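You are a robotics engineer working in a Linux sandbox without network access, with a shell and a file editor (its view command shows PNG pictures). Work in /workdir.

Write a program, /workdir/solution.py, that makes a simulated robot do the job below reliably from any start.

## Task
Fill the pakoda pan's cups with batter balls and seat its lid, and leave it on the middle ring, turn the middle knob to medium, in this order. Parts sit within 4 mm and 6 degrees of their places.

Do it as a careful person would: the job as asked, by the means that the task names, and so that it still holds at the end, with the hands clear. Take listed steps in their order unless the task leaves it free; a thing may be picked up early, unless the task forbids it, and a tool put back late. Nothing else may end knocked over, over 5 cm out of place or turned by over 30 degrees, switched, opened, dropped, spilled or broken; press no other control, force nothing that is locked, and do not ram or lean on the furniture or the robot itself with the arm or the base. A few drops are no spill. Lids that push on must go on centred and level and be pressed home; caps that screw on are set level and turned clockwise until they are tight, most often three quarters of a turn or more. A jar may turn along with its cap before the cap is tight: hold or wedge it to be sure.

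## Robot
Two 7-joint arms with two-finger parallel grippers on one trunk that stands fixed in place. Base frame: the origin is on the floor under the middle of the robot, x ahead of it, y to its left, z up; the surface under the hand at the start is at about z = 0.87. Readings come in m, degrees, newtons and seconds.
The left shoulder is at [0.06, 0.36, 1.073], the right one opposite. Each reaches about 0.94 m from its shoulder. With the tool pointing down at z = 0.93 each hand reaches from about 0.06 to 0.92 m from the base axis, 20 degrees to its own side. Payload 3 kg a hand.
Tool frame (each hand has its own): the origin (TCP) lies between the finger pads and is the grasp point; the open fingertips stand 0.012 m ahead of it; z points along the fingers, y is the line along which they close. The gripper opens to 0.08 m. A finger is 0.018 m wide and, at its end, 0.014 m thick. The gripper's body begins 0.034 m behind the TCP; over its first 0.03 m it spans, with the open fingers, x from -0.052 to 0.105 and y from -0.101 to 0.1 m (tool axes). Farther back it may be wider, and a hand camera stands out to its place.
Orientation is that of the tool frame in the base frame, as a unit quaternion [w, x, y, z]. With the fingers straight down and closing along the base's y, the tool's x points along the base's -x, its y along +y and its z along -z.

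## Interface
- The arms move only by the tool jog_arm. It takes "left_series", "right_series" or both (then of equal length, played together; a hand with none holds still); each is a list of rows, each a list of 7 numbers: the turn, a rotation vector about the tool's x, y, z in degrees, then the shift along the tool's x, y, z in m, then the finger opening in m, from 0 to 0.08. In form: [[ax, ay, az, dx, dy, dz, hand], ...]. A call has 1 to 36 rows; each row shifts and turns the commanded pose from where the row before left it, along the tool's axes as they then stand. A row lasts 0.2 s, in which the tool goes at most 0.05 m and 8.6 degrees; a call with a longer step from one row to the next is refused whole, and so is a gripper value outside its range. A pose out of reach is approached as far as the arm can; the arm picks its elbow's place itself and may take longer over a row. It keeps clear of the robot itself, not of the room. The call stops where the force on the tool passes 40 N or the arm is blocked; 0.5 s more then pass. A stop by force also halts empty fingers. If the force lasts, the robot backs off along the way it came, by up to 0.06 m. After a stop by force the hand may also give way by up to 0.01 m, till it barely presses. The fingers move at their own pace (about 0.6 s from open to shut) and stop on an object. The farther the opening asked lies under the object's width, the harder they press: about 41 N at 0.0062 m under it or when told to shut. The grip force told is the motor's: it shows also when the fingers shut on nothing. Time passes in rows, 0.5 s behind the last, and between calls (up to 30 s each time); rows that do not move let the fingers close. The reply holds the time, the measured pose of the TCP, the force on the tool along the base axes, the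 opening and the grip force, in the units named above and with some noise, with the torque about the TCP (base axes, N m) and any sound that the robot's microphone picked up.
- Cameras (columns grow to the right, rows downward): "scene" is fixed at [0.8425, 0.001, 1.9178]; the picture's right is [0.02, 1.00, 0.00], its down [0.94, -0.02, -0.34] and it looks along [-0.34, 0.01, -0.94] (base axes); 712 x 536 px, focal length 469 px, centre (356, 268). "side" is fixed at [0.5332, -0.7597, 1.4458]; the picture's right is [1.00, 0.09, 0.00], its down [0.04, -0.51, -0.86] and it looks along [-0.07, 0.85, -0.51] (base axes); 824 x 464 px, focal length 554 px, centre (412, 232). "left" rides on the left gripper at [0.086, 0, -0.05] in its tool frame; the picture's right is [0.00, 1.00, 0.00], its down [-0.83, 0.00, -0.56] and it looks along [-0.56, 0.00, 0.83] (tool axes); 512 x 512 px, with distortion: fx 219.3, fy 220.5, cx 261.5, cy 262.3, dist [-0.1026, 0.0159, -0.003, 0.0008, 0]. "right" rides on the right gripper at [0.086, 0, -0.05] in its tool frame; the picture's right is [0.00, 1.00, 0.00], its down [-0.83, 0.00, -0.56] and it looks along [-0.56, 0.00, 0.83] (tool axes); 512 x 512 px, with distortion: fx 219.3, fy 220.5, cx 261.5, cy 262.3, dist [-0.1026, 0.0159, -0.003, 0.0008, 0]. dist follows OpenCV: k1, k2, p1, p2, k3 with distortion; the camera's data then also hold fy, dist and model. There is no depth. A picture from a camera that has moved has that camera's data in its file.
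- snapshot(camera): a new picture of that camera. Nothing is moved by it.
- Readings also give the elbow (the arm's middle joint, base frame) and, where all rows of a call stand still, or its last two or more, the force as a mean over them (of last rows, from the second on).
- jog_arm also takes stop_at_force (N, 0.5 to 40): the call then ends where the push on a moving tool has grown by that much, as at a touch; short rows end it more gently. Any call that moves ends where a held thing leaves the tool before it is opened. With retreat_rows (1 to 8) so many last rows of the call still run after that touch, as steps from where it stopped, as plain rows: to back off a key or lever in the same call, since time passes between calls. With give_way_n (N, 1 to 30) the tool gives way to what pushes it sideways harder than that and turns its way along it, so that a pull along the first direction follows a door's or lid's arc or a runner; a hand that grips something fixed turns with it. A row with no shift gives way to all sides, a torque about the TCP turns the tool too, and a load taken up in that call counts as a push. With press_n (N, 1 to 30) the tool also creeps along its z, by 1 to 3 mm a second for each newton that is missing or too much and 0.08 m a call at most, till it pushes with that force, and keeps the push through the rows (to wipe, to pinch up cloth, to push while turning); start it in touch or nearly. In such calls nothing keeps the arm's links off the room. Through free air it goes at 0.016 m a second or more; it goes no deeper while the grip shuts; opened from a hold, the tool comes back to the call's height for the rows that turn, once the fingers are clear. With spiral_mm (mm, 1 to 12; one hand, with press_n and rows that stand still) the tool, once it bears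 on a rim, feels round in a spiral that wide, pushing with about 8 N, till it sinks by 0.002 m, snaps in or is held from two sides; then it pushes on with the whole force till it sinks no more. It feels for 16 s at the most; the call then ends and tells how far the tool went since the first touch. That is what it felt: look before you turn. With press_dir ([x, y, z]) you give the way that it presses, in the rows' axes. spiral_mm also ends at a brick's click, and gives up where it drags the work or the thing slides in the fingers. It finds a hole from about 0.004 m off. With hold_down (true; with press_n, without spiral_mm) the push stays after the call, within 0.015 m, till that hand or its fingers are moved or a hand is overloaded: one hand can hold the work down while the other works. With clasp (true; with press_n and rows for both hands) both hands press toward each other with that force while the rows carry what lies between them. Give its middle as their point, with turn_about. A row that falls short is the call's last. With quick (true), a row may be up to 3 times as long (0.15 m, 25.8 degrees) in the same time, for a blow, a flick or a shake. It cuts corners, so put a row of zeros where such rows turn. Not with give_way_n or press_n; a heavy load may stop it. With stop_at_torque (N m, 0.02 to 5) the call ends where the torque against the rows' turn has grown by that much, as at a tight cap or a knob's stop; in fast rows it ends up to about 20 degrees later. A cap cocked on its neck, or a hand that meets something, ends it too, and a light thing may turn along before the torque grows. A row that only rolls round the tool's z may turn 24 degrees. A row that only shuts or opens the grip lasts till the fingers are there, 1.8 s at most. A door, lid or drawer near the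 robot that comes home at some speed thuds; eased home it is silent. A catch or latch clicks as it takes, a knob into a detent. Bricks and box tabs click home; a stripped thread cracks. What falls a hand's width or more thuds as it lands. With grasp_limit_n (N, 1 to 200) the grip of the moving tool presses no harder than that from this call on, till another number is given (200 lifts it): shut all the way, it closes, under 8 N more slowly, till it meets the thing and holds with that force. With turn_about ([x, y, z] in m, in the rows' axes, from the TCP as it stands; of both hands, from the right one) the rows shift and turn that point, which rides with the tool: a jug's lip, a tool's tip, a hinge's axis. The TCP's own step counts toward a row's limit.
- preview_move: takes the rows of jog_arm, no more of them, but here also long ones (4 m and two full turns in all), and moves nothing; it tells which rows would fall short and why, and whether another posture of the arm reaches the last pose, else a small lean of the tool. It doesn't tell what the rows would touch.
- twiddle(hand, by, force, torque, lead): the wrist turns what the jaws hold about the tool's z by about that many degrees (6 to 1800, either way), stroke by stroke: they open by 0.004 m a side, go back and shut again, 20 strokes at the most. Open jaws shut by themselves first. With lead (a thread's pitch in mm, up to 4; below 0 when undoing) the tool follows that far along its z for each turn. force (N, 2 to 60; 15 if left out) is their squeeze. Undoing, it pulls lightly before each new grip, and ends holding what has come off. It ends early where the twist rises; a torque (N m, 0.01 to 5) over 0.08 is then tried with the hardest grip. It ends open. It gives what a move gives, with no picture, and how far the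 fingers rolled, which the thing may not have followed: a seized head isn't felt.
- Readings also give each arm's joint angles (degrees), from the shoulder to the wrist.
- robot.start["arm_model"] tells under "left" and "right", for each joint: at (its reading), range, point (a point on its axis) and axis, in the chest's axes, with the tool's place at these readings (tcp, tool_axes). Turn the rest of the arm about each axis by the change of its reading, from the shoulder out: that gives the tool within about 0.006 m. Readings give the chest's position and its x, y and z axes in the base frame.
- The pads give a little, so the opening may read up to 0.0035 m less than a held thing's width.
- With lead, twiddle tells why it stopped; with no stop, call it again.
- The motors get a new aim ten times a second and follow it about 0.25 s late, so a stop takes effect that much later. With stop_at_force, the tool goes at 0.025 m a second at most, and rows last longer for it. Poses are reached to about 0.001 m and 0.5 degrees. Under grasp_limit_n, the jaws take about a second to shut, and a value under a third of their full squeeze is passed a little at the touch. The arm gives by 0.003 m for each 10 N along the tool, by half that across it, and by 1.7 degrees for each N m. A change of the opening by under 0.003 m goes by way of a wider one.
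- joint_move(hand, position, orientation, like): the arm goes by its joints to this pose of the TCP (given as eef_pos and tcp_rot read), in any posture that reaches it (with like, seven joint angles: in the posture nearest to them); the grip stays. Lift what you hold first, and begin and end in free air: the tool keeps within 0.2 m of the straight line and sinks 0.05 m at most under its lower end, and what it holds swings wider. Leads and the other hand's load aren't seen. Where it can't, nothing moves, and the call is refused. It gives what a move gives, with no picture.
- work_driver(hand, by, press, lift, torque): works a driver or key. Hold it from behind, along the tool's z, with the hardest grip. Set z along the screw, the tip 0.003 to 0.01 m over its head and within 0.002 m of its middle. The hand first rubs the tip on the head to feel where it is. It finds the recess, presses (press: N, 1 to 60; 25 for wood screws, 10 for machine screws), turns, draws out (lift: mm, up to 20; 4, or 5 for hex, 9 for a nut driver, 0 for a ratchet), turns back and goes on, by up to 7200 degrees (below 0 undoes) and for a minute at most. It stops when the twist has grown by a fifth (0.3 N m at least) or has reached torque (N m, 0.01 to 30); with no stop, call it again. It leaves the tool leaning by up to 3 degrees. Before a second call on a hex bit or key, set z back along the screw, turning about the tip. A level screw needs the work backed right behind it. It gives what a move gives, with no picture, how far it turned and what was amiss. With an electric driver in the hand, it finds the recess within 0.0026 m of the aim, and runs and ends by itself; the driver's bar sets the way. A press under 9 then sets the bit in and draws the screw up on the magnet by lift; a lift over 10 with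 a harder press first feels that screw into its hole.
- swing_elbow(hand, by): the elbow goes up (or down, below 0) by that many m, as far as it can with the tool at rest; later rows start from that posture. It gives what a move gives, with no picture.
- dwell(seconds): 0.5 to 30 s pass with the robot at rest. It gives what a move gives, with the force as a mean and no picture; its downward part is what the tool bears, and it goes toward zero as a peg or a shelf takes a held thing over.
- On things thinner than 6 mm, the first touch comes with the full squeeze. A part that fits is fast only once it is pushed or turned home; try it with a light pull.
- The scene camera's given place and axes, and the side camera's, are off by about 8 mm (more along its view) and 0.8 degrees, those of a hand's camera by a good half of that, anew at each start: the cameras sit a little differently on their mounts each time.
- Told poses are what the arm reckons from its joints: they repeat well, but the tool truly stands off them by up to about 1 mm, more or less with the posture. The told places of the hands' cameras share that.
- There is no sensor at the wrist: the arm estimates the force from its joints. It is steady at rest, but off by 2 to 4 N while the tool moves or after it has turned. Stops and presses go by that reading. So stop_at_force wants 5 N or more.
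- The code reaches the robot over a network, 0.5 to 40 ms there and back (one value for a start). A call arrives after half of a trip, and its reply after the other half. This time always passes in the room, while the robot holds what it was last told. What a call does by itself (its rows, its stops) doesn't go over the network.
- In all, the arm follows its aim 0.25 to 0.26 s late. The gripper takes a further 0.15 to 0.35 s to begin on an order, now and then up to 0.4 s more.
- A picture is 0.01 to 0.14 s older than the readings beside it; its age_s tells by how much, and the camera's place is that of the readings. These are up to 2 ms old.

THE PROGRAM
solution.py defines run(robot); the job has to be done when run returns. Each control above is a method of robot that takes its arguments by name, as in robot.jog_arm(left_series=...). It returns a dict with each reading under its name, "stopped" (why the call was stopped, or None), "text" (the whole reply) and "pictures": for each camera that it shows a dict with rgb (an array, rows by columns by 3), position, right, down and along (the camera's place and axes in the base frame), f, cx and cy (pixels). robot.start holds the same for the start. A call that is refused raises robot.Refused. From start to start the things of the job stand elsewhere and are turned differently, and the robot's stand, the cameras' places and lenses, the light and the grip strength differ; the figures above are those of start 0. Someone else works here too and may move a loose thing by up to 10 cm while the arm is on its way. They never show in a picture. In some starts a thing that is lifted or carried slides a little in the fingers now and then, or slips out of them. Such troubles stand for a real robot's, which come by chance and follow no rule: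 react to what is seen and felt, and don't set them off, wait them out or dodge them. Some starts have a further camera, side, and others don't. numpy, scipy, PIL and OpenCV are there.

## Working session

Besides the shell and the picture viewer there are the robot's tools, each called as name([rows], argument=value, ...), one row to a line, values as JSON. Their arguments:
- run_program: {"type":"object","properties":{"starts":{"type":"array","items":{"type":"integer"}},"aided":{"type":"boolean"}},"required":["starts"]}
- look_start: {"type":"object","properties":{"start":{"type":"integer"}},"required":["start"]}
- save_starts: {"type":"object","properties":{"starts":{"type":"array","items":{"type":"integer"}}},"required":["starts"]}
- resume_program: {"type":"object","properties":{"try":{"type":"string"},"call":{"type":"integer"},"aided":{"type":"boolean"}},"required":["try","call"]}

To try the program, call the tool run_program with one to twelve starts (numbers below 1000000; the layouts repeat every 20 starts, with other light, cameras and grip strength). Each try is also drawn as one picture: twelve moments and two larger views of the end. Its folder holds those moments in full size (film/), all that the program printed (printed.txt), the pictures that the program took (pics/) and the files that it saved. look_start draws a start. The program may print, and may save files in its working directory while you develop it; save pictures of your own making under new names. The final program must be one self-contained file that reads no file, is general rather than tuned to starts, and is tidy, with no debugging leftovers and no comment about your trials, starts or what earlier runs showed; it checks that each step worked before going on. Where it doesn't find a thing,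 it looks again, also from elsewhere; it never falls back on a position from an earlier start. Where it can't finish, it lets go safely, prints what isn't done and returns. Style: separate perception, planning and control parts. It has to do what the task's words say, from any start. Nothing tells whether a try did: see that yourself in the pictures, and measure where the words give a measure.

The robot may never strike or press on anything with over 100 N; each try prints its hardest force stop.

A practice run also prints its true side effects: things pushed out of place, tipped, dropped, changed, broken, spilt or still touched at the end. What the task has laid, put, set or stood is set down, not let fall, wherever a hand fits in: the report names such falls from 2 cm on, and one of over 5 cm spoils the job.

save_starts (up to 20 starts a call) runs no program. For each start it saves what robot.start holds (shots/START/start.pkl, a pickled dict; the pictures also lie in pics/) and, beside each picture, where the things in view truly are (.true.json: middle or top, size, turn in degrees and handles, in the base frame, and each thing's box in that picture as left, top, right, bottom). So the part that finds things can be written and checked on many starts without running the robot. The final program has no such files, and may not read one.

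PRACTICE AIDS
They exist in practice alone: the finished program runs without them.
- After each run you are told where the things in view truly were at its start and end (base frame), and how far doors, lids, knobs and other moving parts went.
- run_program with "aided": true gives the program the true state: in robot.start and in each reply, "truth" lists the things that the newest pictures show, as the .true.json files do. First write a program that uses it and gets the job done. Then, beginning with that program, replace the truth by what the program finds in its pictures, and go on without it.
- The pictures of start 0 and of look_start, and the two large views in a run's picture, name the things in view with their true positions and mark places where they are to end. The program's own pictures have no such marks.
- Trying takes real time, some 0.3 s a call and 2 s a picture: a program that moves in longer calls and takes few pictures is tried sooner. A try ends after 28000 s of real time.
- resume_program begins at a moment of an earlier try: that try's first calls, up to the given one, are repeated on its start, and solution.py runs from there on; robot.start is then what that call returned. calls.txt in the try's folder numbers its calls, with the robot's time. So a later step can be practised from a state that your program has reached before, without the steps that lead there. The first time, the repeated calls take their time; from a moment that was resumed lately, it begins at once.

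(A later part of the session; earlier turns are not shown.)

run_program(starts=[317,318,300,301,302,303,305,307,310,312,314,316])

```text
start 317: the program ran to its end; ended at 383 s after 183 calls; force stops 0; side effects: none; picture: runs/027_start317/film.png
truly, at the start (base frame, m): middle ring top [0.844, 0.104, 0.916], turned -90.0 degrees; pakoda pan middle [0.399, 0.12, 0.888], turned 84.0 degrees; batter ball middle [0.353, -0.069, 0.888], turned -90.0 degrees; batter ball middle [0.481, -0.048, 0.888], turned -176.0 degrees; batter ball middle [0.453, -0.225, 0.888], turned 76.0 degrees; batter ball middle [0.308, -0.189, 0.888], turned 157.0 degrees; batter ball middle [0.406, -0.052, 0.888], turned 137.0 degrees; batter ball middle [0.35, -0.289, 0.884], turned -144.0 degrees; batter ball middle [0.392, -0.214, 0.888], turned 73.0 degrees; glass lid middle [0.391, 0.371, 0.904], turned -90.0 degrees; middle knob middle [0.588, -0.106, 0.904], turned to 0.0 degrees (shut 0.0, open 160.0); pakoda middle [0.698, 0.298, 0.933], turned 43.0 degrees; pakoda middle [0.688, 0.344, 0.933], turned 82.0 degrees; frying pan middle [0.704, 0.274, 0.948], turned -114.0 degrees; pakoda middle [0.734, 0.326, 0.932], turned 129.0 degrees; pakoda middle [0.712, 0.386, 0.932], turned -27.0 degrees
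truly, at the end (base frame, m): middle ring top [0.844, 0.104, 0.916], turned -90.0 degrees; pakoda pan middle [0.843, 0.105, 0.93], turned 86.0 degrees; batter ball middle [0.846, 0.159, 0.935], turned -24.0 degrees; batter ball middle [0.892, 0.129, 0.935], turned -154.0 degrees; batter ball middle [0.841, 0.048, 0.935], turned 72.0 degrees; batter ball middle [0.797, 0.135, 0.935], turned 123.0 degrees; batter ball middle [0.843, 0.103, 0.935], turned 104.0 degrees; batter ball middle [0.89, 0.074, 0.935], turned 113.0 degrees; batter ball middle [0.793, 0.078, 0.935], turned -11.0 degrees; glass lid middle [0.844, 0.104, 0.967], turned -88.0 degrees; middle knob middle [0.588, -0.106, 0.904], turned to 130.0 degrees (shut 0.0, open 160.0); paper towel middle [0.415, -0.52, 0.87], its own corners [[0.308, -0.439, 0.871], [0.334, -0.627, 0.87], [0.522, -0.601, 0.87], [0.496, -0.413, 0.87]], 100% lying open; front right knob middle [0.588, -0.262, 0.904], turned to 0.0 degrees (shut 0.0, open 160.0); large steel plate middle [0.69, -0.5, 0.882], turned -90.0 degrees; pakoda middle [0.712, 0.386, 0.932], turned -27.0 degrees; pakoda middle [0.688, 0.344, 0.933], turned 82.0 degrees
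truly, parts that move: middle knob turns from 0 (shut) to 160 (open) degrees: 0 at the start, 0 to 130 on the way, 130 at the end; front left knob turns from 0 (shut) to 160 (open) degrees: 160 at the start, 160 to 160 on the way, 160 at the end; back left knob turns from 0 (shut) to 160 (open) degrees: 0 at the start, 0 to 0 on the way, 0 at the end; back right knob turns from 0 (shut) to 160 (open) degrees: 0 at the start, 0 to 0 on the way, 0 at the end; front right knob turns from 0 (shut) to 160 (open) degrees: 0 at the start, 0 to 0 on the way, 0 at the end; top pan drawer slides from 0 (shut) to 475 (open) mm: 0 at the start, 0 to 0 on the way, 0 at the end

start 318: the program ran to its end; ended at 385 s after 187 calls; force stops 0; side effects: none; picture: runs/027_start318/film.png
truly, at the start (base frame, m): middle ring top [0.844, 0.104, 0.916], turned -90.0 degrees; pakoda pan middle [0.405, 0.104, 0.888], turned -90.0 degrees; batter ball middle [0.369, -0.081, 0.888], turned -90.0 degrees; batter ball middle [0.484, -0.089, 0.888], turned -84.0 degrees; batter ball middle [0.317, -0.199, 0.888], turned -107.0 degrees; batter ball middle [0.417, -0.221, 0.888], turned -126.0 degrees; batter ball middle [0.426, -0.063, 0.888], turned 178.0 degrees; batter ball middle [0.318, -0.275, 0.885], turned 152.0 degrees; batter ball middle [0.483, -0.202, 0.888], turned 4.0 degrees; glass lid middle [0.405, 0.359, 0.904], turned -90.0 degrees; middle knob middle [0.588, -0.106, 0.904], turned to 0.0 degrees (shut 0.0, open 160.0); front right knob middle [0.588, -0.262, 0.904], turned to 0.0 degrees (shut 0.0, open 160.0); back right knob middle [0.588, -0.184, 0.904], turned to 0.0 degrees (shut 0.0, open 160.0); pakoda middle [0.698, 0.298, 0.933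], turned 43.0 degrees; frying pan middle [0.704, 0.274, 0.948], turned -114.0 degrees; pakoda middle [0.688, 0.344, 0.933], turned 82.0 degrees
truly, at the end (base frame, m): middle ring top [0.844, 0.104, 0.916], turned -90.0 degrees; pakoda pan middle [0.843, 0.105, 0.93], turned -94.0 degrees; batter ball middle [0.892, 0.129, 0.935], turned -85.0 degrees; batter ball middle [0.848, 0.161, 0.935], turned -10.0 degrees; batter ball middle [0.793, 0.082, 0.935], turned -82.0 degrees; batter ball middle [0.836, 0.05, 0.935], turned -111.0 degrees; batter ball middle [0.842, 0.106, 0.935], turned -122.0 degrees; batter ball middle [0.89, 0.073, 0.935], turned 30.0 degrees; batter ball middle [0.796, 0.135, 0.935], turned -43.0 degrees; glass lid middle [0.842, 0.104, 0.967], turned -94.0 degrees; middle knob middle [0.588, -0.106, 0.904], turned to 129.2 degrees (shut 0.0, open 160.0); paper towel middle [0.415, -0.52, 0.87], its own corners [[0.308, -0.439, 0.871], [0.334, -0.627, 0.87], [0.522, -0.601, 0.87], [0.496, -0.413, 0.87]], 100% lying open; front right knob middle [0.588, -0.262, 0.904], turned to 0.0 degrees (shut 0.0, open 160.0); pakoda middle [0.712, 0.386, 0.932], turned -27.0 degrees; pakoda middle [0.688, 0.344, 0.933], turned 82.0 degrees; large steel plate middle [0.69, -0.5, 0.882], turned -90.0 degrees
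truly, parts that move: middle knob turns from 0 (shut) to 160 (open) degrees: 0 at the start, 0 to 129.2 on the way, 129.2 at the end; front right knob turns from 0 (shut) to 160 (open) degrees: 0 at the start, 0 to 0 on the way, 0 at the end; back right knob turns from 0 (shut) to 160 (open) degrees: 0 at the start, 0 to 0 on the way, 0 at the end; front left knob turns from 0 (shut) to 160 (open) degrees: 160 at the start, 160 to 160 on the way, 160 at the end; back left knob turns from 0 (shut) to 160 (open) degrees: 0 at the start, 0 to 0 on the way, 0 at the end

start 300: the program ran to its end; ended at 442 s after 208 calls; force stops 0; side effects: none; picture: runs/027_start300/film.png
truly, at the start (base frame, m): middle ring top [0.844, 0.104, 0.916], turned -90.0 degrees; pakoda pan middle [0.389, 0.096, 0.888], turned -177.0 degrees; batter ball middle [0.358, -0.072, 0.888], turned -90.0 degrees; batter ball middle [0.303, -0.066, 0.888], turned -137.0 degrees; batter ball middle [0.354, -0.13, 0.888], turned -110.0 degrees; batter ball middle [0.307, -0.196, 0.888], turned -98.0 degrees; batter ball middle [0.466, -0.23, 0.888], turned 107.0 degrees; batter ball middle [0.4, -0.188, 0.888], turned -70.0 degrees; batter ball middle [0.316, -0.288, 0.884], turned 111.0 degrees; glass lid middle [0.381, 0.337, 0.904], turned -153.0 degrees; middle knob middle [0.588, -0.106, 0.904], turned to 0.0 degrees (shut 0.0, open 160.0); back right knob middle [0.588, -0.184, 0.904], turned to 0.0 degrees (shut 0.0, open 160.0); front right knob middle [0.588, -0.262, 0.904], turned to 0.0 degrees (shut 0.0, open 160.0); pakoda middle [0.698, 0.298, 0.933], turned 43.0 degrees; small burner cap middle [0.733, -0.158, 0.906], turned -90.0 degrees; pakoda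 middle [0.688, 0.344, 0.933], turned 82.0 degrees
truly, at the end (base frame, m): middle ring top [0.844, 0.104, 0.916], turned -90.0 degrees; pakoda pan middle [0.842, 0.104, 0.93], turned -99.0 degrees; batter ball middle [0.841, 0.102, 0.935], turned -50.0 degrees; batter ball middle [0.896, 0.124, 0.935], turned 56.0 degrees; batter ball middle [0.851, 0.158, 0.935], turned -41.0 degrees; batter ball middle [0.791, 0.086, 0.935], turned 103.0 degrees; batter ball middle [0.833, 0.049, 0.935], turned 122.0 degrees; batter ball middle [0.799, 0.14, 0.935], turned 50.0 degrees; batter ball middle [0.886, 0.068, 0.935], turned 175.0 degrees; glass lid middle [0.841, 0.103, 0.967], turned -76.0 degrees; middle knob middle [0.588, -0.106, 0.904], turned to 129.7 degrees (shut 0.0, open 160.0); paper towel middle [0.415, -0.52, 0.87], its own corners [[0.308, -0.439, 0.871], [0.334, -0.627, 0.87], [0.522, -0.601, 0.87], [0.496, -0.413, 0.87]], 100% lying open; front right knob middle [0.588, -0.262, 0.904], turned to 0.0 degrees (shut 0.0, open 160.0); pakoda middle [0.712, 0.386, 0.932], turned -27.0 degrees; large steel plate middle [0.69, -0.5, 0.882], turned -90.0 degrees; pakoda middle [0.688, 0.344, 0.933], turned 82.0 degrees
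truly, parts that move: middle knob turns from 0 (shut) to 160 (open) degrees: 0 at the start, 0 to 129.7 on the way, 129.7 at the end; back right knob turns from 0 (shut) to 160 (open) degrees: 0 at the start, 0 to 0 on the way, 0 at the end; front right knob turns from 0 (shut) to 160 (open) degrees: 0 at the start, 0 to 0 on the way, 0 at the end; front left knob turns from 0 (shut) to 160 (open) degrees: 160 at the start, 160 to 160 on the way, 160 at the end; back left knob turns from 0 (shut) to 160 (open) degrees: 0 at the start, 0 to 0 on the way, 0 at the end; right hob cupboard door turns from 0 (shut) to 108 (open) degrees: 0 at the start, 0 to 0 on the way, 0 at the end

start 301: the program ran to its end; ended at 394 s after 189 calls; force stops 0; side effects: none; picture: runs/027_start301/film.png
truly, at the start (base frame, m): middle ring top [0.894, 0.054, 0.916], turned -90.0 degrees; pakoda pan middle [0.461, 0.067, 0.888], turned -90.0 degrees; batter ball middle [0.426, -0.118, 0.888], turned -90.0 degrees; batter ball middle [0.353, -0.331, 0.884], turned -125.0 degrees; batter ball middle [0.53, -0.272, 0.888], turned 5.0 degrees; batter ball middle [0.411, -0.257, 0.888], turned -88.0 degrees; batter ball middle [0.456, -0.339, 0.884], turned 28.0 degrees; batter ball middle [0.552, -0.127, 0.888], turned 130.0 degrees; batter ball middle [0.464, -0.198, 0.888], turned -74.0 degrees; glass lid middle [0.459, 0.322, 0.904], turned -90.0 degrees; middle knob middle [0.638, -0.156, 0.904], turned to 0.0 degrees (shut 0.0, open 160.0); pakoda middle [0.748, 0.248, 0.933], turned 43.0 degrees; front left knob middle [0.638, 0.0, 0.904], turned to 160.0 degrees (shut 0.0, open 160.0); frying pan middle [0.754, 0.224, 0.948], turned -114.0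 degrees; pakoda middle [0.738, 0.294, 0.933], turned 82.0 degrees; pakoda middle [0.784, 0.276, 0.932], turned 129.0 degrees
truly, at the end (base frame, m): middle ring top [0.894, 0.054, 0.916], turned -90.0 degrees; pakoda pan middle [0.892, 0.055, 0.93], turned -109.0 degrees; batter ball middle [0.889, 0.053, 0.935], turned -99.0 degrees; batter ball middle [0.929, 0.014, 0.935], turned 116.0 degrees; batter ball middle [0.836, 0.045, 0.935], turned -75.0 degrees; batter ball middle [0.854, 0.098, 0.935], turned 155.0 degrees; batter ball middle [0.875, 0.002, 0.935], turned 29.0 degrees; batter ball middle [0.947, 0.069, 0.935], turned 140.0 degrees; batter ball middle [0.909, 0.107, 0.935], turned -21.0 degrees; glass lid middle [0.892, 0.055, 0.967], turned -109.0 degrees; middle knob middle [0.638, -0.156, 0.904], turned to 130.0 degrees (shut 0.0, open 160.0); paper towel middle [0.465, -0.57, 0.87], its own corners [[0.358, -0.489, 0.871], [0.384, -0.677, 0.87], [0.572, -0.651, 0.87], [0.546, -0.463, 0.87]], 100% lying open; front right knob middle [0.638, -0.312, 0.904], turned to 0.0 degrees (shut 0.0, open 160.0)
truly, parts that move: middle knob turns from 0 (shut) to 160 (open) degrees: 0 at the start, 0 to 130 on the way, 130 at the end; front left knob turns from 0 (shut) to 160 (open) degrees: 160 at the start, 160 to 160 on the way, 160 at the end; front right knob turns from 0 (shut) to 160 (open) degrees: 0 at the start, 0 to 0 on the way, 0 at the end; back left knob turns from 0 (shut) to 160 (open) degrees: 0 at the start, 0 to 0 on the way, 0 at the end; back right knob turns from 0 (shut) to 160 (open) degrees: 0 at the start, 0 to 0 on the way, 0 at the end; top pan drawer slides from 0 (shut) to 475 (open) mm: 0 at the start, 0 to 0 on the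 way, 0 at the end

start 302: the program ran to its end; ended at 368 s after 183 calls; force stops 0; side effects: none; picture: runs/027_start302/film.png
truly, at the start (base frame, m): middle ring top [0.844, 0.104, 0.916], turned -90.0 degrees; pakoda pan middle [0.405, 0.104, 0.888], turned -90.0 degrees; batter ball middle [0.369, -0.081, 0.888], turned -90.0 degrees; batter ball middle [0.394, -0.288, 0.884], turned 58.0 degrees; batter ball middle [0.335, -0.146, 0.888], turned 16.0 degrees; batter ball middle [0.467, -0.144, 0.888], turned 46.0 degrees; batter ball middle [0.466, -0.213, 0.888], turned -30.0 degrees; batter ball middle [0.354, -0.214, 0.888], turned -57.0 degrees; batter ball middle [0.492, -0.063, 0.888], turned -23.0 degrees; glass lid middle [0.405, 0.359, 0.904], turned -90.0 degrees; middle knob middle [0.588, -0.106, 0.904], turned to 0.0 degrees (shut 0.0, open 160.0); pakoda middle [0.698, 0.298, 0.933], turned 43.0 degrees; frying pan middle [0.704, 0.274, 0.948], turned -114.0 degrees; pakoda middle [0.688, 0.344, 0.933], turned 82.0 degrees; pakoda middle [0.734, 0.326, 0.932], turned 129.0 degrees; front right knob middle [0.588, -0.262, 0.904], turned to 0.0 degrees (shut 0.0, open 160.0)
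truly, at the end (base frame, m): middle ring top [0.844, 0.104, 0.916], turned -90.0 degrees; pakoda pan middle [0.843, 0.104, 0.93], turned -100.0 degrees; batter ball middle [0.842, 0.103, 0.935], turned -92.0 degrees; batter ball middle [0.885, 0.066, 0.935], turned -73.0 degrees; batter ball middle [0.802, 0.139, 0.935], turned -9.0 degrees; batter ball middle [0.853, 0.158, 0.935], turned 91.0 degrees; batter ball middle [0.833, 0.047, 0.935], turned 7.0 degrees; batter ball middle [0.789, 0.084, 0.935], turned -93.0 degrees; batter ball middle [0.896, 0.121, 0.935], turned -3.0 degrees; glass lid middle [0.844, 0.103, 0.967], turned -100.0 degrees; middle knob middle [0.588, -0.106, 0.904], turned to 130.1 degrees (shut 0.0, open 160.0); paper towel middle [0.415, -0.52, 0.87], its own corners [[0.308, -0.439, 0.871], [0.334, -0.627, 0.87], [0.522, -0.601, 0.87], [0.496, -0.413, 0.87]], 100% lying open; front right knob middle [0.588, -0.262, 0.904], turned to 0.0 degrees (shut 0.0, open 160.0); pakoda middle [0.712, 0.386, 0.932], turned -27.0 degrees; pakoda middle [0.688, 0.344, 0.933], turned 82.0 degrees; large steel plate middle [0.69, -0.5, 0.882], turned -90.0 degrees
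truly, parts that move: middle knob turns from 0 (shut) to 160 (open) degrees: 0 at the start, 0 to 130.1 on the way, 130.1 at the end; front right knob turns from 0 (shut) to 160 (open) degrees: 0 at the start, 0 to 0 on the way, 0 at the end; front left knob turns from 0 (shut) to 160 (open) degrees: 160 at the start, 160 to 160 on the way, 160 at the end; back left knob turns from 0 (shut) to 160 (open) degrees: 0 at the start, 0 to 0 on the way, 0 at the end; back right knob turns from 0 (shut) to 160 (open) degrees: 0 at the start, 0 to 0 on the way, 0 at the end

start 303: the program ran to its end; ended at 385 s after 259 calls; force stops 0; side effects: none; picture: runs/027_start303/film.png
truly, at the start (base frame, m): middle ring top [0.894, 0.054, 0.916], turned -90.0 degrees; pakoda pan middle [0.457, 0.115, 0.888], turned -90.0 degrees; batter ball middle [0.422, -0.07, 0.888], turned -90.0 degrees; batter ball middle [0.549, -0.072, 0.888], turned 120.0 degrees; batter ball middle [0.367, -0.057, 0.888], turned 147.0 degrees; batter ball middle [0.459, -0.135, 0.888], turned 69.0 degrees; batter ball middle [0.491, -0.051, 0.888], turned -166.0 degrees; batter ball middle [0.395, -0.218, 0.888], turned 63.0 degrees; batter ball middle [0.391, -0.129, 0.888], turned -173.0 degrees; glass lid middle [0.455, 0.37, 0.904], turned -90.0 degrees; middle knob middle [0.638, -0.156, 0.904], turned to 0.0 degrees (shut 0.0, open 160.0); pakoda middle [0.738, 0.294, 0.933], turned 82.0 degrees; pakoda middle [0.748, 0.248, 0.933], turned 43.0 degrees; back right knob middle [0.638, -0.234, 0.904], turned to 0.0 degrees (shut 0.0, open 160.0); front right knob middle [0.638, -0.312, 0.904], turned to 0.0 degrees (shut 0.0, open 160.0); frying pan middle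 [0.754, 0.224, 0.948], turned -114.0 degrees
truly, at the end (base frame, m): middle ring top [0.894, 0.054, 0.916], turned -90.0 degrees; pakoda pan middle [0.457, 0.115, 0.888], turned -90.0 degrees; batter ball middle [0.503, 0.142, 0.893], turned -84.0 degrees; batter ball middle [0.409, 0.142, 0.893], turned 91.0 degrees; batter ball middle [0.455, 0.06, 0.893], turned -122.0 degrees; batter ball middle [0.456, 0.173, 0.893], turned 140.0 degrees; batter ball middle [0.456, 0.115, 0.893], turned -111.0 degrees; batter ball middle [0.41, 0.085, 0.893], turned 2.0 degrees; batter ball middle [0.391, -0.129, 0.888], turned -173.0 degrees; glass lid middle [0.455, 0.37, 0.904], turned -90.0 degrees; middle knob middle [0.638, -0.156, 0.904], turned to 0.0 degrees (shut 0.0, open 160.0); paper towel middle [0.465, -0.57, 0.87], its own corners [[0.358, -0.489, 0.871], [0.384, -0.677, 0.87], [0.572, -0.651, 0.87], [0.546, -0.463, 0.87]], 100% lying open; front right knob middle [0.638, -0.312, 0.904], turned to 0.0 degrees (shut 0.0, open 160.0)
truly, parts that move: middle knob turns from 0 (shut) to 160 (open) degrees: 0 at the start, 0 to 0 on the way, 0 at the end; back right knob turns from 0 (shut) to 160 (open) degrees: 0 at the start, 0 to 0 on the way, 0 at the end; front right knob turns from 0 (shut) to 160 (open) degrees: 0 at the start, 0 to 0 on the way, 0 at the end; front left knob turns from 0 (shut) to 160 (open) degrees: 160 at the start, 160 to 160 on the way, 160 at the end; back left knob turns from 0 (shut) to 160 (open) degrees: 0 at the start, 0 to 0 on the way, 0 at the end
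Not done: filling the cups with batter balls, seating the lid, setting the pan on the middle ring, turning the middle knob to medium, seeing that the pan still stands on the ring (some cups are still empty).

start 305: the program ran to its end; ended at 380 s after 183 calls; force stops 0; side effects: none; picture: runs/027_start305/film.png
truly, at the start (base frame, m): middle ring top [0.844, 0.004, 0.916], turned -90.0 degrees; pakoda pan middle [0.406, 0.013, 0.888], turned -91.0 degrees; batter ball middle [0.365, -0.171, 0.888], turned -91.0 degrees; batter ball middle [0.489, -0.16, 0.888], turned 168.0 degrees; batter ball middle [0.47, -0.388, 0.884], turned 164.0 degrees; batter ball middle [0.4, -0.237, 0.888], turned 68.0 degrees; batter ball middle [0.317, -0.391, 0.884], turned -3.0 degrees; batter ball middle [0.489, -0.316, 0.888], turned -144.0 degrees; batter ball middle [0.411, -0.378, 0.884], turned 116.0 degrees; glass lid middle [0.412, 0.268, 0.904], turned -91.0 degrees; middle knob middle [0.588, -0.206, 0.904], turned to 0.0 degrees (shut 0.0, open 160.0); pakoda middle [0.698, 0.198, 0.933], turned 43.0 degrees; frying pan middle [0.704, 0.174, 0.948], turned -114.0 degrees; pakoda middle [0.688, 0.244, 0.933], turned 82.0 degrees; pakoda middle [0.734, 0.226, 0.932], turned 129.0 degrees; front right knob middle [0.588, -0.362, 0.904], turned to 0.0 degrees (shut 0.0, open 160.0)
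truly, at the end (base frame, m): middle ring top [0.844, 0.004, 0.916], turned -90.0 degrees; pakoda pan middle [0.842, 0.004, 0.93], turned -89.0 degrees; batter ball middle [0.841, 0.003, 0.935], turned -86.0 degrees; batter ball middle [0.89, 0.033, 0.935], turned -162.0 degrees; batter ball middle [0.843, -0.053, 0.935], turned 179.0 degrees; batter ball middle [0.842, 0.062, 0.935], turned 138.0 degrees; batter ball middle [0.89, -0.023, 0.935], turned -119.0 degrees; batter ball middle [0.794, 0.031, 0.935], turned 164.0 degrees; batter ball middle [0.793, -0.025, 0.935], turned 36.0 degrees; glass lid middle [0.843, 0.004, 0.967], turned -89.0 degrees; middle knob middle [0.588, -0.206, 0.904], turned to 129.5 degrees (shut 0.0, open 160.0); paper towel middle [0.415, -0.62, 0.87], its own corners [[0.308, -0.539, 0.871], [0.334, -0.727, 0.87], [0.522, -0.701, 0.87], [0.496, -0.513, 0.87]], 100% lying open; front right knob middle [0.588, -0.362, 0.904], turned to 0.0 degrees (shut 0.0, open 160.0); back right knob middle [0.588, -0.284, 0.904], turned to 0.0 degrees (shut 0.0, open 160.0); large steel plate middle [0.69, -0.6, 0.882], turned -90.0 degrees; batter bowl middle [0.68, 0.705, 0.911], turned -90.0 degrees
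truly, parts that move: middle knob turns from 0 (shut) to 160 (open) degrees: 0 at the start, 0 to 129.5 on the way, 129.5 at the end; front right knob turns from 0 (shut) to 160 (open) degrees: 0 at the start, 0 to 0 on the way, 0 at the end; front left knob turns from 0 (shut) to 160 (open) degrees: 160 at the start, 160 to 160 on the way, 160 at the end; back left knob turns from 0 (shut) to 160 (open) degrees: 0 at the start, 0 to 0 on the way, 0 at the end; back right knob turns from 0 (shut) to 160 (open) degrees: 0 at the start, 0 to 0 on the way, 0 at the end; top pan drawer slides from 0 (shut) to 475 (open) mm: 0 at the start, 0 to 0 on the way, 0 at the end

start 307: the program ran to its end; ended at 356 s after 175 calls; force stops 0; side effects: none; picture: runs/027_start307/film.png
truly, at the start (base frame, m): middle ring top [0.844, -0.046, 0.916], turned -90.0 degrees; pakoda pan middle [0.414, -0.003, 0.888], turned -89.0 degrees; batter ball middle [0.381, -0.188, 0.888], turned -89.0 degrees; batter ball middle [0.505, -0.166, 0.888], turned 157.0 degrees; batter ball middle [0.327, -0.426, 0.884], turned -171.0 degrees; batter ball middle [0.324, -0.194, 0.888], turned -14.0 degrees; batter ball middle [0.515, -0.274, 0.888], turned 43.0 degrees; batter ball middle [0.374, -0.347, 0.888], turned 135.0 degrees; batter ball middle [0.461, -0.432, 0.884], turned -113.0 degrees; glass lid middle [0.409, 0.252, 0.904], turned -89.0 degrees; middle knob middle [0.588, -0.256, 0.904], turned to 0.0 degrees (shut 0.0, open 160.0); front right knob middle [0.588, -0.412, 0.904], turned to 0.0 degrees (shut 0.0, open 160.0); back right knob middle [0.588, -0.334, 0.904], turned to 0.0 degrees (shut 0.0, open 160.0); small burner cap middle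 [0.733, -0.308, 0.906], turned -90.0 degrees; paper towel middle [0.415, -0.67, 0.87], its own corners [[0.308, -0.589, 0.871], [0.334, -0.777, 0.87], [0.522, -0.751, 0.87], [0.496, -0.563, 0.87]], 100% lying open; pakoda middle [0.698, 0.148, 0.933], turned 43.0 degrees
truly, at the end (base frame, m): middle ring top [0.844, -0.046, 0.916], turned -90.0 degrees; pakoda pan middle [0.843, -0.046, 0.93], turned -89.0 degrees; batter ball middle [0.842, -0.045, 0.935], turned -78.0 degrees; batter ball middle [0.89, -0.015, 0.935], turned -170.0 degrees; batter ball middle [0.892, -0.072, 0.935], turned 139.0 degrees; batter ball middle [0.843, 0.01, 0.935], turned 76.0 degrees; batter ball middle [0.795, -0.02, 0.935], turned 11.0 degrees; batter ball middle [0.794, -0.075, 0.935], turned 75.0 degrees; batter ball middle [0.842, -0.103, 0.935], turned -41.0 degrees; glass lid middle [0.843, -0.046, 0.967], turned -89.0 degrees; middle knob middle [0.588, -0.256, 0.904], turned to 128.5 degrees (shut 0.0, open 160.0); front right knob middle [0.588, -0.412, 0.904], turned to 0.0 degrees (shut 0.0, open 160.0); paper towel middle [0.415, -0.67, 0.87], its own corners [[0.308, -0.589, 0.871], [0.334, -0.777, 0.87], [0.522, -0.751, 0.87], [0.496, -0.563, 0.87]], 100% lying open; back right knob middle [0.588, -0.334, 0.904], turned to 0.0 degrees (shut 0.0, open 160.0); batter bowl middle [0.68, 0.655, 0.911], turned -90.0 degrees; large steel plate middle [0.69, -0.65, 0.882], turned -90.0 degrees
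truly, parts that move: middle knob turns from 0 (shut) to 160 (open) degrees: 0 at the start, 0 to 128.5 on the way, 128.5 at the end; front right knob turns from 0 (shut) to 160 (open) degrees: 0 at the start, 0 to 0 on the way, 0 at the end; back right knob turns from 0 (shut) to 160 (open) degrees: 0 at the start, 0 to 0 on the way, 0 at the end; front left knob turns from 0 (shut) to 160 (open) degrees: 160 at the start, 160 to 160 on the way, 160 at the end; back left knob turns from 0 (shut) to 160 (open) degrees: 0 at the start, 0 to 0 on the way, 0 at the end; top pan drawer slides from 0 (shut) to 475 (open) mm: 0 at the start, 0 to 0 on the way, 0 at the end

start 310: the program ran to its end; ended at 389 s after 187 calls; force stops 0; side effects: none; picture: runs/027_start310/film.png
truly, at the start (base frame, m): middle ring top [0.844, 0.104, 0.916], turned -90.0 degrees; pakoda pan middle [0.404, 0.113, 0.888], turned -88.0 degrees; batter ball middle [0.374, -0.074, 0.888], turned -88.0 degrees; batter ball middle [0.48, -0.199, 0.888], turned 145.0 degrees; batter ball middle [0.343, -0.14, 0.888], turned 18.0 degrees; batter ball middle [0.475, -0.117, 0.888], turned -69.0 degrees; batter ball middle [0.356, -0.29, 0.884], turned -69.0 degrees; batter ball middle [0.487, -0.282, 0.884], turned -62.0 degrees; batter ball middle [0.504, -0.061, 0.888], turned -96.0 degrees; glass lid middle [0.394, 0.367, 0.904], turned -88.0 degrees; middle knob middle [0.588, -0.106, 0.904], turned to 0.0 degrees (shut 0.0, open 160.0); front right knob middle [0.588, -0.262, 0.904], turned to 0.0 degrees (shut 0.0, open 160.0); back right knob middle [0.588, -0.184, 0.904], turned to 0.0 degrees (shut 0.0, open 160.0); small burner cap middle [0.733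, -0.158, 0.906], turned -90.0 degrees; back left knob middle [0.588, -0.028, 0.904], turned to 0.0 degrees (shut 0.0, open 160.0); small burner crown middle [0.733, -0.158, 0.895], turned -90.0 degrees
truly, at the end (base frame, m): middle ring top [0.844, 0.104, 0.916], turned -90.0 degrees; pakoda pan middle [0.843, 0.104, 0.93], turned -100.0 degrees; batter ball middle [0.842, 0.103, 0.935], turned -89.0 degrees; batter ball middle [0.791, 0.083, 0.935], turned 130.0 degrees; batter ball middle [0.8, 0.141, 0.935], turned -43.0 degrees; batter ball middle [0.852, 0.159, 0.935], turned -9.0 degrees; batter ball middle [0.886, 0.069, 0.935], turned 172.0 degrees; batter ball middle [0.833, 0.047, 0.935], turned -67.0 degrees; batter ball middle [0.893, 0.122, 0.935], turned -75.0 degrees; glass lid middle [0.843, 0.105, 0.967], turned -101.0 degrees; middle knob middle [0.588, -0.106, 0.904], turned to 128.7 degrees (shut 0.0, open 160.0); paper towel middle [0.415, -0.52, 0.87], its own corners [[0.308, -0.439, 0.871], [0.334, -0.627, 0.87], [0.522, -0.601, 0.87], [0.496, -0.413, 0.87]], 100% lying open; front right knob middle [0.588, -0.262, 0.904], turned to 0.0 degrees (shut 0.0, open 160.0); large steel plate middle [0.69, -0.5, 0.882], turned -90.0 degrees; pakoda middle [0.712, 0.386, 0.932], turned -27.0 degrees; pakoda middle [0.688, 0.344, 0.933], turned 82.0 degrees
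truly, parts that move: middle knob turns from 0 (shut) to 160 (open) degrees: 0 at the start, 0 to 128.7 on the way, 128.7 at the end; front right knob turns from 0 (shut) to 160 (open) degrees: 0 at the start, 0 to 0 on the way, 0 at the end; back right knob turns from 0 (shut) to 160 (open) degrees: 0 at the start, 0 to 0 on the way, 0 at the end; back left knob turns from 0 (shut) to 160 (open) degrees: 0 at the start, 0 to 0 on the way, 0 at the end; front left knob turns from 0 (shut) to 160 (open) degrees: 160 at the start, 160 to 160 on the way, 160 at the end

start 312: the program ran to its end; ended at 380 s after 182 calls; force stops 0; side effects: none; picture: runs/027_start312/film.png
truly, at the start (base frame, m): middle ring top [0.894, 0.054, 0.916], turned -90.0 degrees; pakoda pan middle [0.449, 0.058, 0.888], turned -90.0 degrees; batter ball middle [0.414, -0.128, 0.888], turned -90.0 degrees; batter ball middle [0.477, -0.104, 0.888], turned 85.0 degrees; batter ball middle [0.539, -0.334, 0.884], turned 91.0 degrees; batter ball middle [0.362, -0.242, 0.888], turned 106.0 degrees; batter ball middle [0.477, -0.335, 0.884], turned -69.0 degrees; batter ball middle [0.415, -0.258, 0.888], turned 175.0 degrees; batter ball middle [0.534, -0.262, 0.888], turned 148.0 degrees; glass lid middle [0.448, 0.313, 0.904], turned -90.0 degrees; middle knob middle [0.638, -0.156, 0.904], turned to 0.0 degrees (shut 0.0, open 160.0); back right knob middle [0.638, -0.234, 0.904], turned to 0.0 degrees (shut 0.0, open 160.0); front right knob middle [0.638, -0.312, 0.904], turned to 0.0 degrees (shut 0.0, open 160.0); long steel tray middle [0.449, 0.058, 0.876], turned -90.0 degrees; back left knob middle [0.638, -0.078, 0.904], turned to 0.0 degrees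 (shut 0.0, open 160.0); front left knob middle [0.638, 0.0, 0.904], turned to 160.0 degrees (shut 0.0, open 160.0)
truly, at the end (base frame, m): middle ring top [0.894, 0.054, 0.916], turned -90.0 degrees; pakoda pan middle [0.893, 0.054, 0.93], turned -114.0 degrees; batter ball middle [0.947, 0.061, 0.935], turned -104.0 degrees; batter ball middle [0.893, 0.056, 0.935], turned 127.0 degrees; batter ball middle [0.926, 0.008, 0.935], turned -62.0 degrees; batter ball middle [0.915, 0.108, 0.935], turned 173.0 degrees; batter ball middle [0.868, 0.002, 0.935], turned -94.0 degrees; batter ball middle [0.861, 0.1, 0.935], turned 64.0 degrees; batter ball middle [0.838, 0.051, 0.935], turned 128.0 degrees; glass lid middle [0.892, 0.055, 0.967], turned -113.0 degrees; middle knob middle [0.638, -0.156, 0.904], turned to 129.8 degrees (shut 0.0, open 160.0); paper towel middle [0.465, -0.57, 0.87], its own corners [[0.358, -0.489, 0.871], [0.384, -0.677, 0.87], [0.572, -0.651, 0.87], [0.546, -0.463, 0.87]], 100% lying open; front right knob middle [0.638, -0.312, 0.904], turned to 0.0 degrees (shut 0.0, open 160.0)
truly, parts that move: middle knob turns from 0 (shut) to 160 (open) degrees: 0 at the start, 0 to 129.8 on the way, 129.8 at the end; back right knob turns from 0 (shut) to 160 (open) degrees: 0 at the start, 0 to 0 on the way, 0 at the end; front right knob turns from 0 (shut) to 160 (open) degrees: 0 at the start, 0 to 0 on the way, 0 at the end; back left knob turns from 0 (shut) to 160 (open) degrees: 0 at the start, 0 to 0 on the way, 0 at the end; front left knob turns from 0 (shut) to 160 (open) degrees: 160 at the start, 160 to 160 on the way, 160 at the end

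start 314: the program ran to its end; ended at 359 s after 175 calls; force stops 0; side effects: none; picture: runs/027_start314/film.png
truly, at the start (base frame, m): middle ring top [0.844, -0.046, 0.916], turned -90.0 degrees; pakoda pan middle [0.408, -0.039, 0.888], turned -89.0 degrees; batter ball middle [0.375, -0.225, 0.888], turned -89.0 degrees; batter ball middle [0.447, -0.224, 0.888], turned -36.0 degrees; batter ball middle [0.494, -0.364, 0.888], turned 116.0 degrees; batter ball middle [0.317, -0.436, 0.884], turned 9.0 degrees; batter ball middle [0.446, -0.441, 0.884], turned 11.0 degrees; batter ball middle [0.425, -0.294, 0.888], turned 158.0 degrees; batter ball middle [0.318, -0.203, 0.888], turned -13.0 degrees; glass lid middle [0.404, 0.216, 0.904], turned -89.0 degrees; middle knob middle [0.588, -0.256, 0.904], turned to 0.0 degrees (shut 0.0, open 160.0); long steel tray middle [0.408, -0.039, 0.876], turned -89.0 degrees; back right knob middle [0.588, -0.334, 0.904], turned to 0.0 degrees (shut 0.0, open 160.0); front right knob middle [0.588, -0.412, 0.904], turned to 0.0 degrees (shut 0.0, open 160.0); back left knob middle [0.588, -0.178, 0.904], turned to 0.0 degrees (shut 0.0, open 160.0); front left knob middle [0.588, -0.1, 0.904], turned to 160.0 degrees (shut 0.0, open 160.0)
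truly, at the end (base frame, m): middle ring top [0.844, -0.046, 0.916], turned -90.0 degrees; pakoda pan middle [0.844, -0.046, 0.93], turned -89.0 degrees; batter ball middle [0.89, -0.019, 0.935], turned -78.0 degrees; batter ball middle [0.845, 0.009, 0.935], turned 60.0 degrees; batter ball middle [0.796, -0.075, 0.935], turned 111.0 degrees; batter ball middle [0.894, -0.072, 0.935], turned -100.0 degrees; batter ball middle [0.846, -0.104, 0.935], turned 22.0 degrees; batter ball middle [0.797, -0.017, 0.935], turned 109.0 degrees; batter ball middle [0.844, -0.047, 0.935], turned 17.0 degrees; glass lid middle [0.843, -0.046, 0.967], turned -89.0 degrees; middle knob middle [0.588, -0.256, 0.904], turned to 130.1 degrees (shut 0.0, open 160.0); front right knob middle [0.588, -0.412, 0.904], turned to 0.0 degrees (shut 0.0, open 160.0); paper towel middle [0.415, -0.67, 0.87], its own corners [[0.308, -0.589, 0.871], [0.334, -0.777, 0.87], [0.522, -0.751, 0.87], [0.496, -0.563, 0.87]], 100% lying open; back right knob middle [0.588, -0.334, 0.904], turned to 0.0 degrees (shut 0.0, open 160.0); batter bowl middle [0.68, 0.655, 0.911], turned -90.0 degrees; large steel plate middle [0.69, -0.65, 0.882], turned -90.0 degrees
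truly, parts that move: middle knob turns from 0 (shut) to 160 (open) degrees: 0 at the start, 0 to 130.1 on the way, 130.1 at the end; back right knob turns from 0 (shut) to 160 (open) degrees: 0 at the start, 0 to 0 on the way, 0 at the end; front right knob turns from 0 (shut) to 160 (open) degrees: 0 at the start, 0 to 0 on the way, 0 at the end; back left knob turns from 0 (shut) to 160 (open) degrees: 0 at the start, 0 to 0 on the way, 0 at the end; front left knob turns from 0 (shut) to 160 (open) degrees: 160 at the start, 160 to 160 on the way, 160 at the end

start 316: the program ran to its end; ended at 344 s after 169 calls; force stops 0; side effects: none; picture: runs/027_start316/film.png
truly, at the start (base frame, m): middle ring top [0.794, 0.104, 0.916], turned -90.0 degrees; pakoda pan middle [0.364, 0.159, 0.888], turned -91.0 degrees; batter ball middle [0.326, -0.025, 0.888], turned -91.0 degrees; batter ball middle [0.391, -0.085, 0.888], turned 128.0 degrees; batter ball middle [0.277, -0.077, 0.888], turned 107.0 degrees; batter ball middle [0.457, -0.091, 0.888], turned 62.0 degrees; batter ball middle [0.449, -0.284, 0.884], turned -60.0 degrees; batter ball middle [0.3, -0.159, 0.888], turned 168.0 degrees; batter ball middle [0.362, -0.144, 0.888], turned 105.0 degrees; glass lid middle [0.366, 0.414, 0.904], turned -91.0 degrees; middle knob middle [0.538, -0.106, 0.904], turned to 0.0 degrees (shut 0.0, open 160.0); pakoda middle [0.648, 0.298, 0.933], turned 43.0 degrees; pakoda middle [0.638, 0.344, 0.933], turned 82.0 degrees; frying pan middle [0.654, 0.274, 0.948], turned -114.0 degrees; front right knob middle [0.538, -0.262, 0.904], turned to 0.0 degrees (shut 0.0, open 160.0); back right knob middle [0.538, -0.184, 0.904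], turned to 0.0 degrees (shut 0.0, open 160.0)
truly, at the end (base frame, m): middle ring top [0.794, 0.104, 0.916], turned -90.0 degrees; pakoda pan middle [0.794, 0.103, 0.93], turned -90.0 degrees; batter ball middle [0.793, 0.101, 0.935], turned -81.0 degrees; batter ball middle [0.843, 0.131, 0.935], turned 139.0 degrees; batter ball middle [0.794, 0.159, 0.935], turned -162.0 degrees; batter ball middle [0.746, 0.129, 0.935], turned 32.0 degrees; batter ball middle [0.842, 0.074, 0.935], turned -110.0 degrees; batter ball middle [0.793, 0.047, 0.935], turned -156.0 degrees; batter ball middle [0.746, 0.074, 0.935], turned 114.0 degrees; glass lid middle [0.795, 0.102, 0.967], turned -90.0 degrees; middle knob middle [0.538, -0.106, 0.904], turned to 131.0 degrees (shut 0.0, open 160.0); paper towel middle [0.365, -0.52, 0.87], its own corners [[0.258, -0.439, 0.871], [0.284, -0.627, 0.87], [0.472, -0.601, 0.87], [0.446, -0.413, 0.87]], 100% lying open; large steel plate middle [0.64, -0.5, 0.882], turned -90.0 degrees; front right knob middle [0.538, -0.262, 0.904], turned to 0.0 degrees (shut 0.0, open 160.0); pakoda middle [0.662, 0.386, 0.932], turned -27.0 degrees; pakoda middle [0.638, 0.344, 0.933], turned 82.0 degrees
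truly, parts that move: middle knob turns from 0 (shut) to 160 (open) degrees: 0 at the start, 0 to 131 on the way, 131 at the end; front right knob turns from 0 (shut) to 160 (open) degrees: 0 at the start, 0 to 0 on the way, 0 at the end; back right knob turns from 0 (shut) to 160 (open) degrees: 0 at the start, 0 to 0 on the way, 0 at the end; front left knob turns from 0 (shut) to 160 (open) degrees: 160 at the start, 160 to 160 on the way, 160 at the end; back left knob turns from 0 (shut) to 160 (open) degrees: 0 at the start, 0 to 0 on the way, 0 at the end
```

```bash
cd /workdir/runs/027_start303; ls; ls pics | wc -l; ls pics | sed -n '70,100p' | tr '\n' ' '; sed -n '92,125p' calls.txt | cut -c1-160
```

```text
calls.txt
film
film.png
pics
printed.txt
solution.py
222
109_right.png 111_right.json 111_right.png 113_right.json 113_right.png 118_right.json 118_right.png 125_right.json 125_right.png 127_right.json 127_right.png 129_right.json 129_right.png 132_right.json 132_right.png 134_right.json 134_right.png 136_right.json 136_right.png 144_right.json 144_right.png 146_right.json 146_right.png 149_right.json 149_right.png 151_right.json 151_right.png 153_right.json 153_right.png 155_right.json 155_right.png 92 158.8 s snapshot
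93 162.3 s jog_arm
94 164.0 s jog_arm
95 168.8 s jog_arm
96 168.8 s snapshot
97 170.4 s jog_arm
98 172.7 s jog_arm
99 173.8 s jog_arm
100 175.1 s jog_arm
101 177.6 s jog_arm
102 177.6 s snapshot
103 179.4 s jog_arm
104 179.4 s snapshot
105 181.7 s jog_arm
106 181.7 s snapshot
107 183.5 s jog_arm
108 183.5 s snapshot
109 185.4 s jog_arm
110 185.4 s snapshot
111 187.8 s jog_arm
112 187.8 s snapshot
113 190.6 s jog_arm
114 193.1 s jog_arm
115 196.9 s jog_arm
116 198.4 s jog_arm
117 199.8 s jog_arm
118 202.4 s jog_arm
119 202.4 s snapshot
120 205.3 s jog_arm
121 205.3 s snapshot
122 207.9 s jog_arm
123 207.9 s snapshot
124 209.8 s jog_arm
125 209.8 s snapshot
```

```bash
cd /workdir/runs/027_start303; ls pics/*.png | sed -n '28,48p' | xargs -n1 basename | tr '\n' ' '; python3 - <<'E'
import glob,cv2,numpy as np
F=sorted(glob.glob('pics/*.png'))
ims=[]
for f in F[41:45]:
    im=cv2.imread(f); cv2.putText(im,f,(5,20),0,.6,(0,0,255),2); ims.append(cv2.resize(im,(700,700)))
cv2.imwrite('/workdir/v/f303.png',np.vstack([np.hstack(ims[:2]),np.hstack(ims[2:])]))
E
cat pics/153_right.json
```

```text
077_right.png 082_right.png 090_right.png 092_right.png 097_right.png 104_right.png 106_right.png 109_right.png 111_right.png 113_right.png 118_right.png 125_right.png 127_right.png 129_right.png 132_right.png 134_right.png 136_right.png 144_right.png 146_right.png 149_right.png 151_right.png {"position": [0.3666, -0.0617, 1.1009], "right": [-0.3419, 0.9397, -0.0013], "down": [0.9017, 0.3286, 0.2811], "along": [0.2646, 0.095, -0.9596], "f": 219.3, "cx": 261.5, "cy": 262.3, "fy": 220.5, "dist": [-0.1026, 0.0159, -0.003, 0.0008, 0], "model": "radial", "age_s": 0.035}
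```

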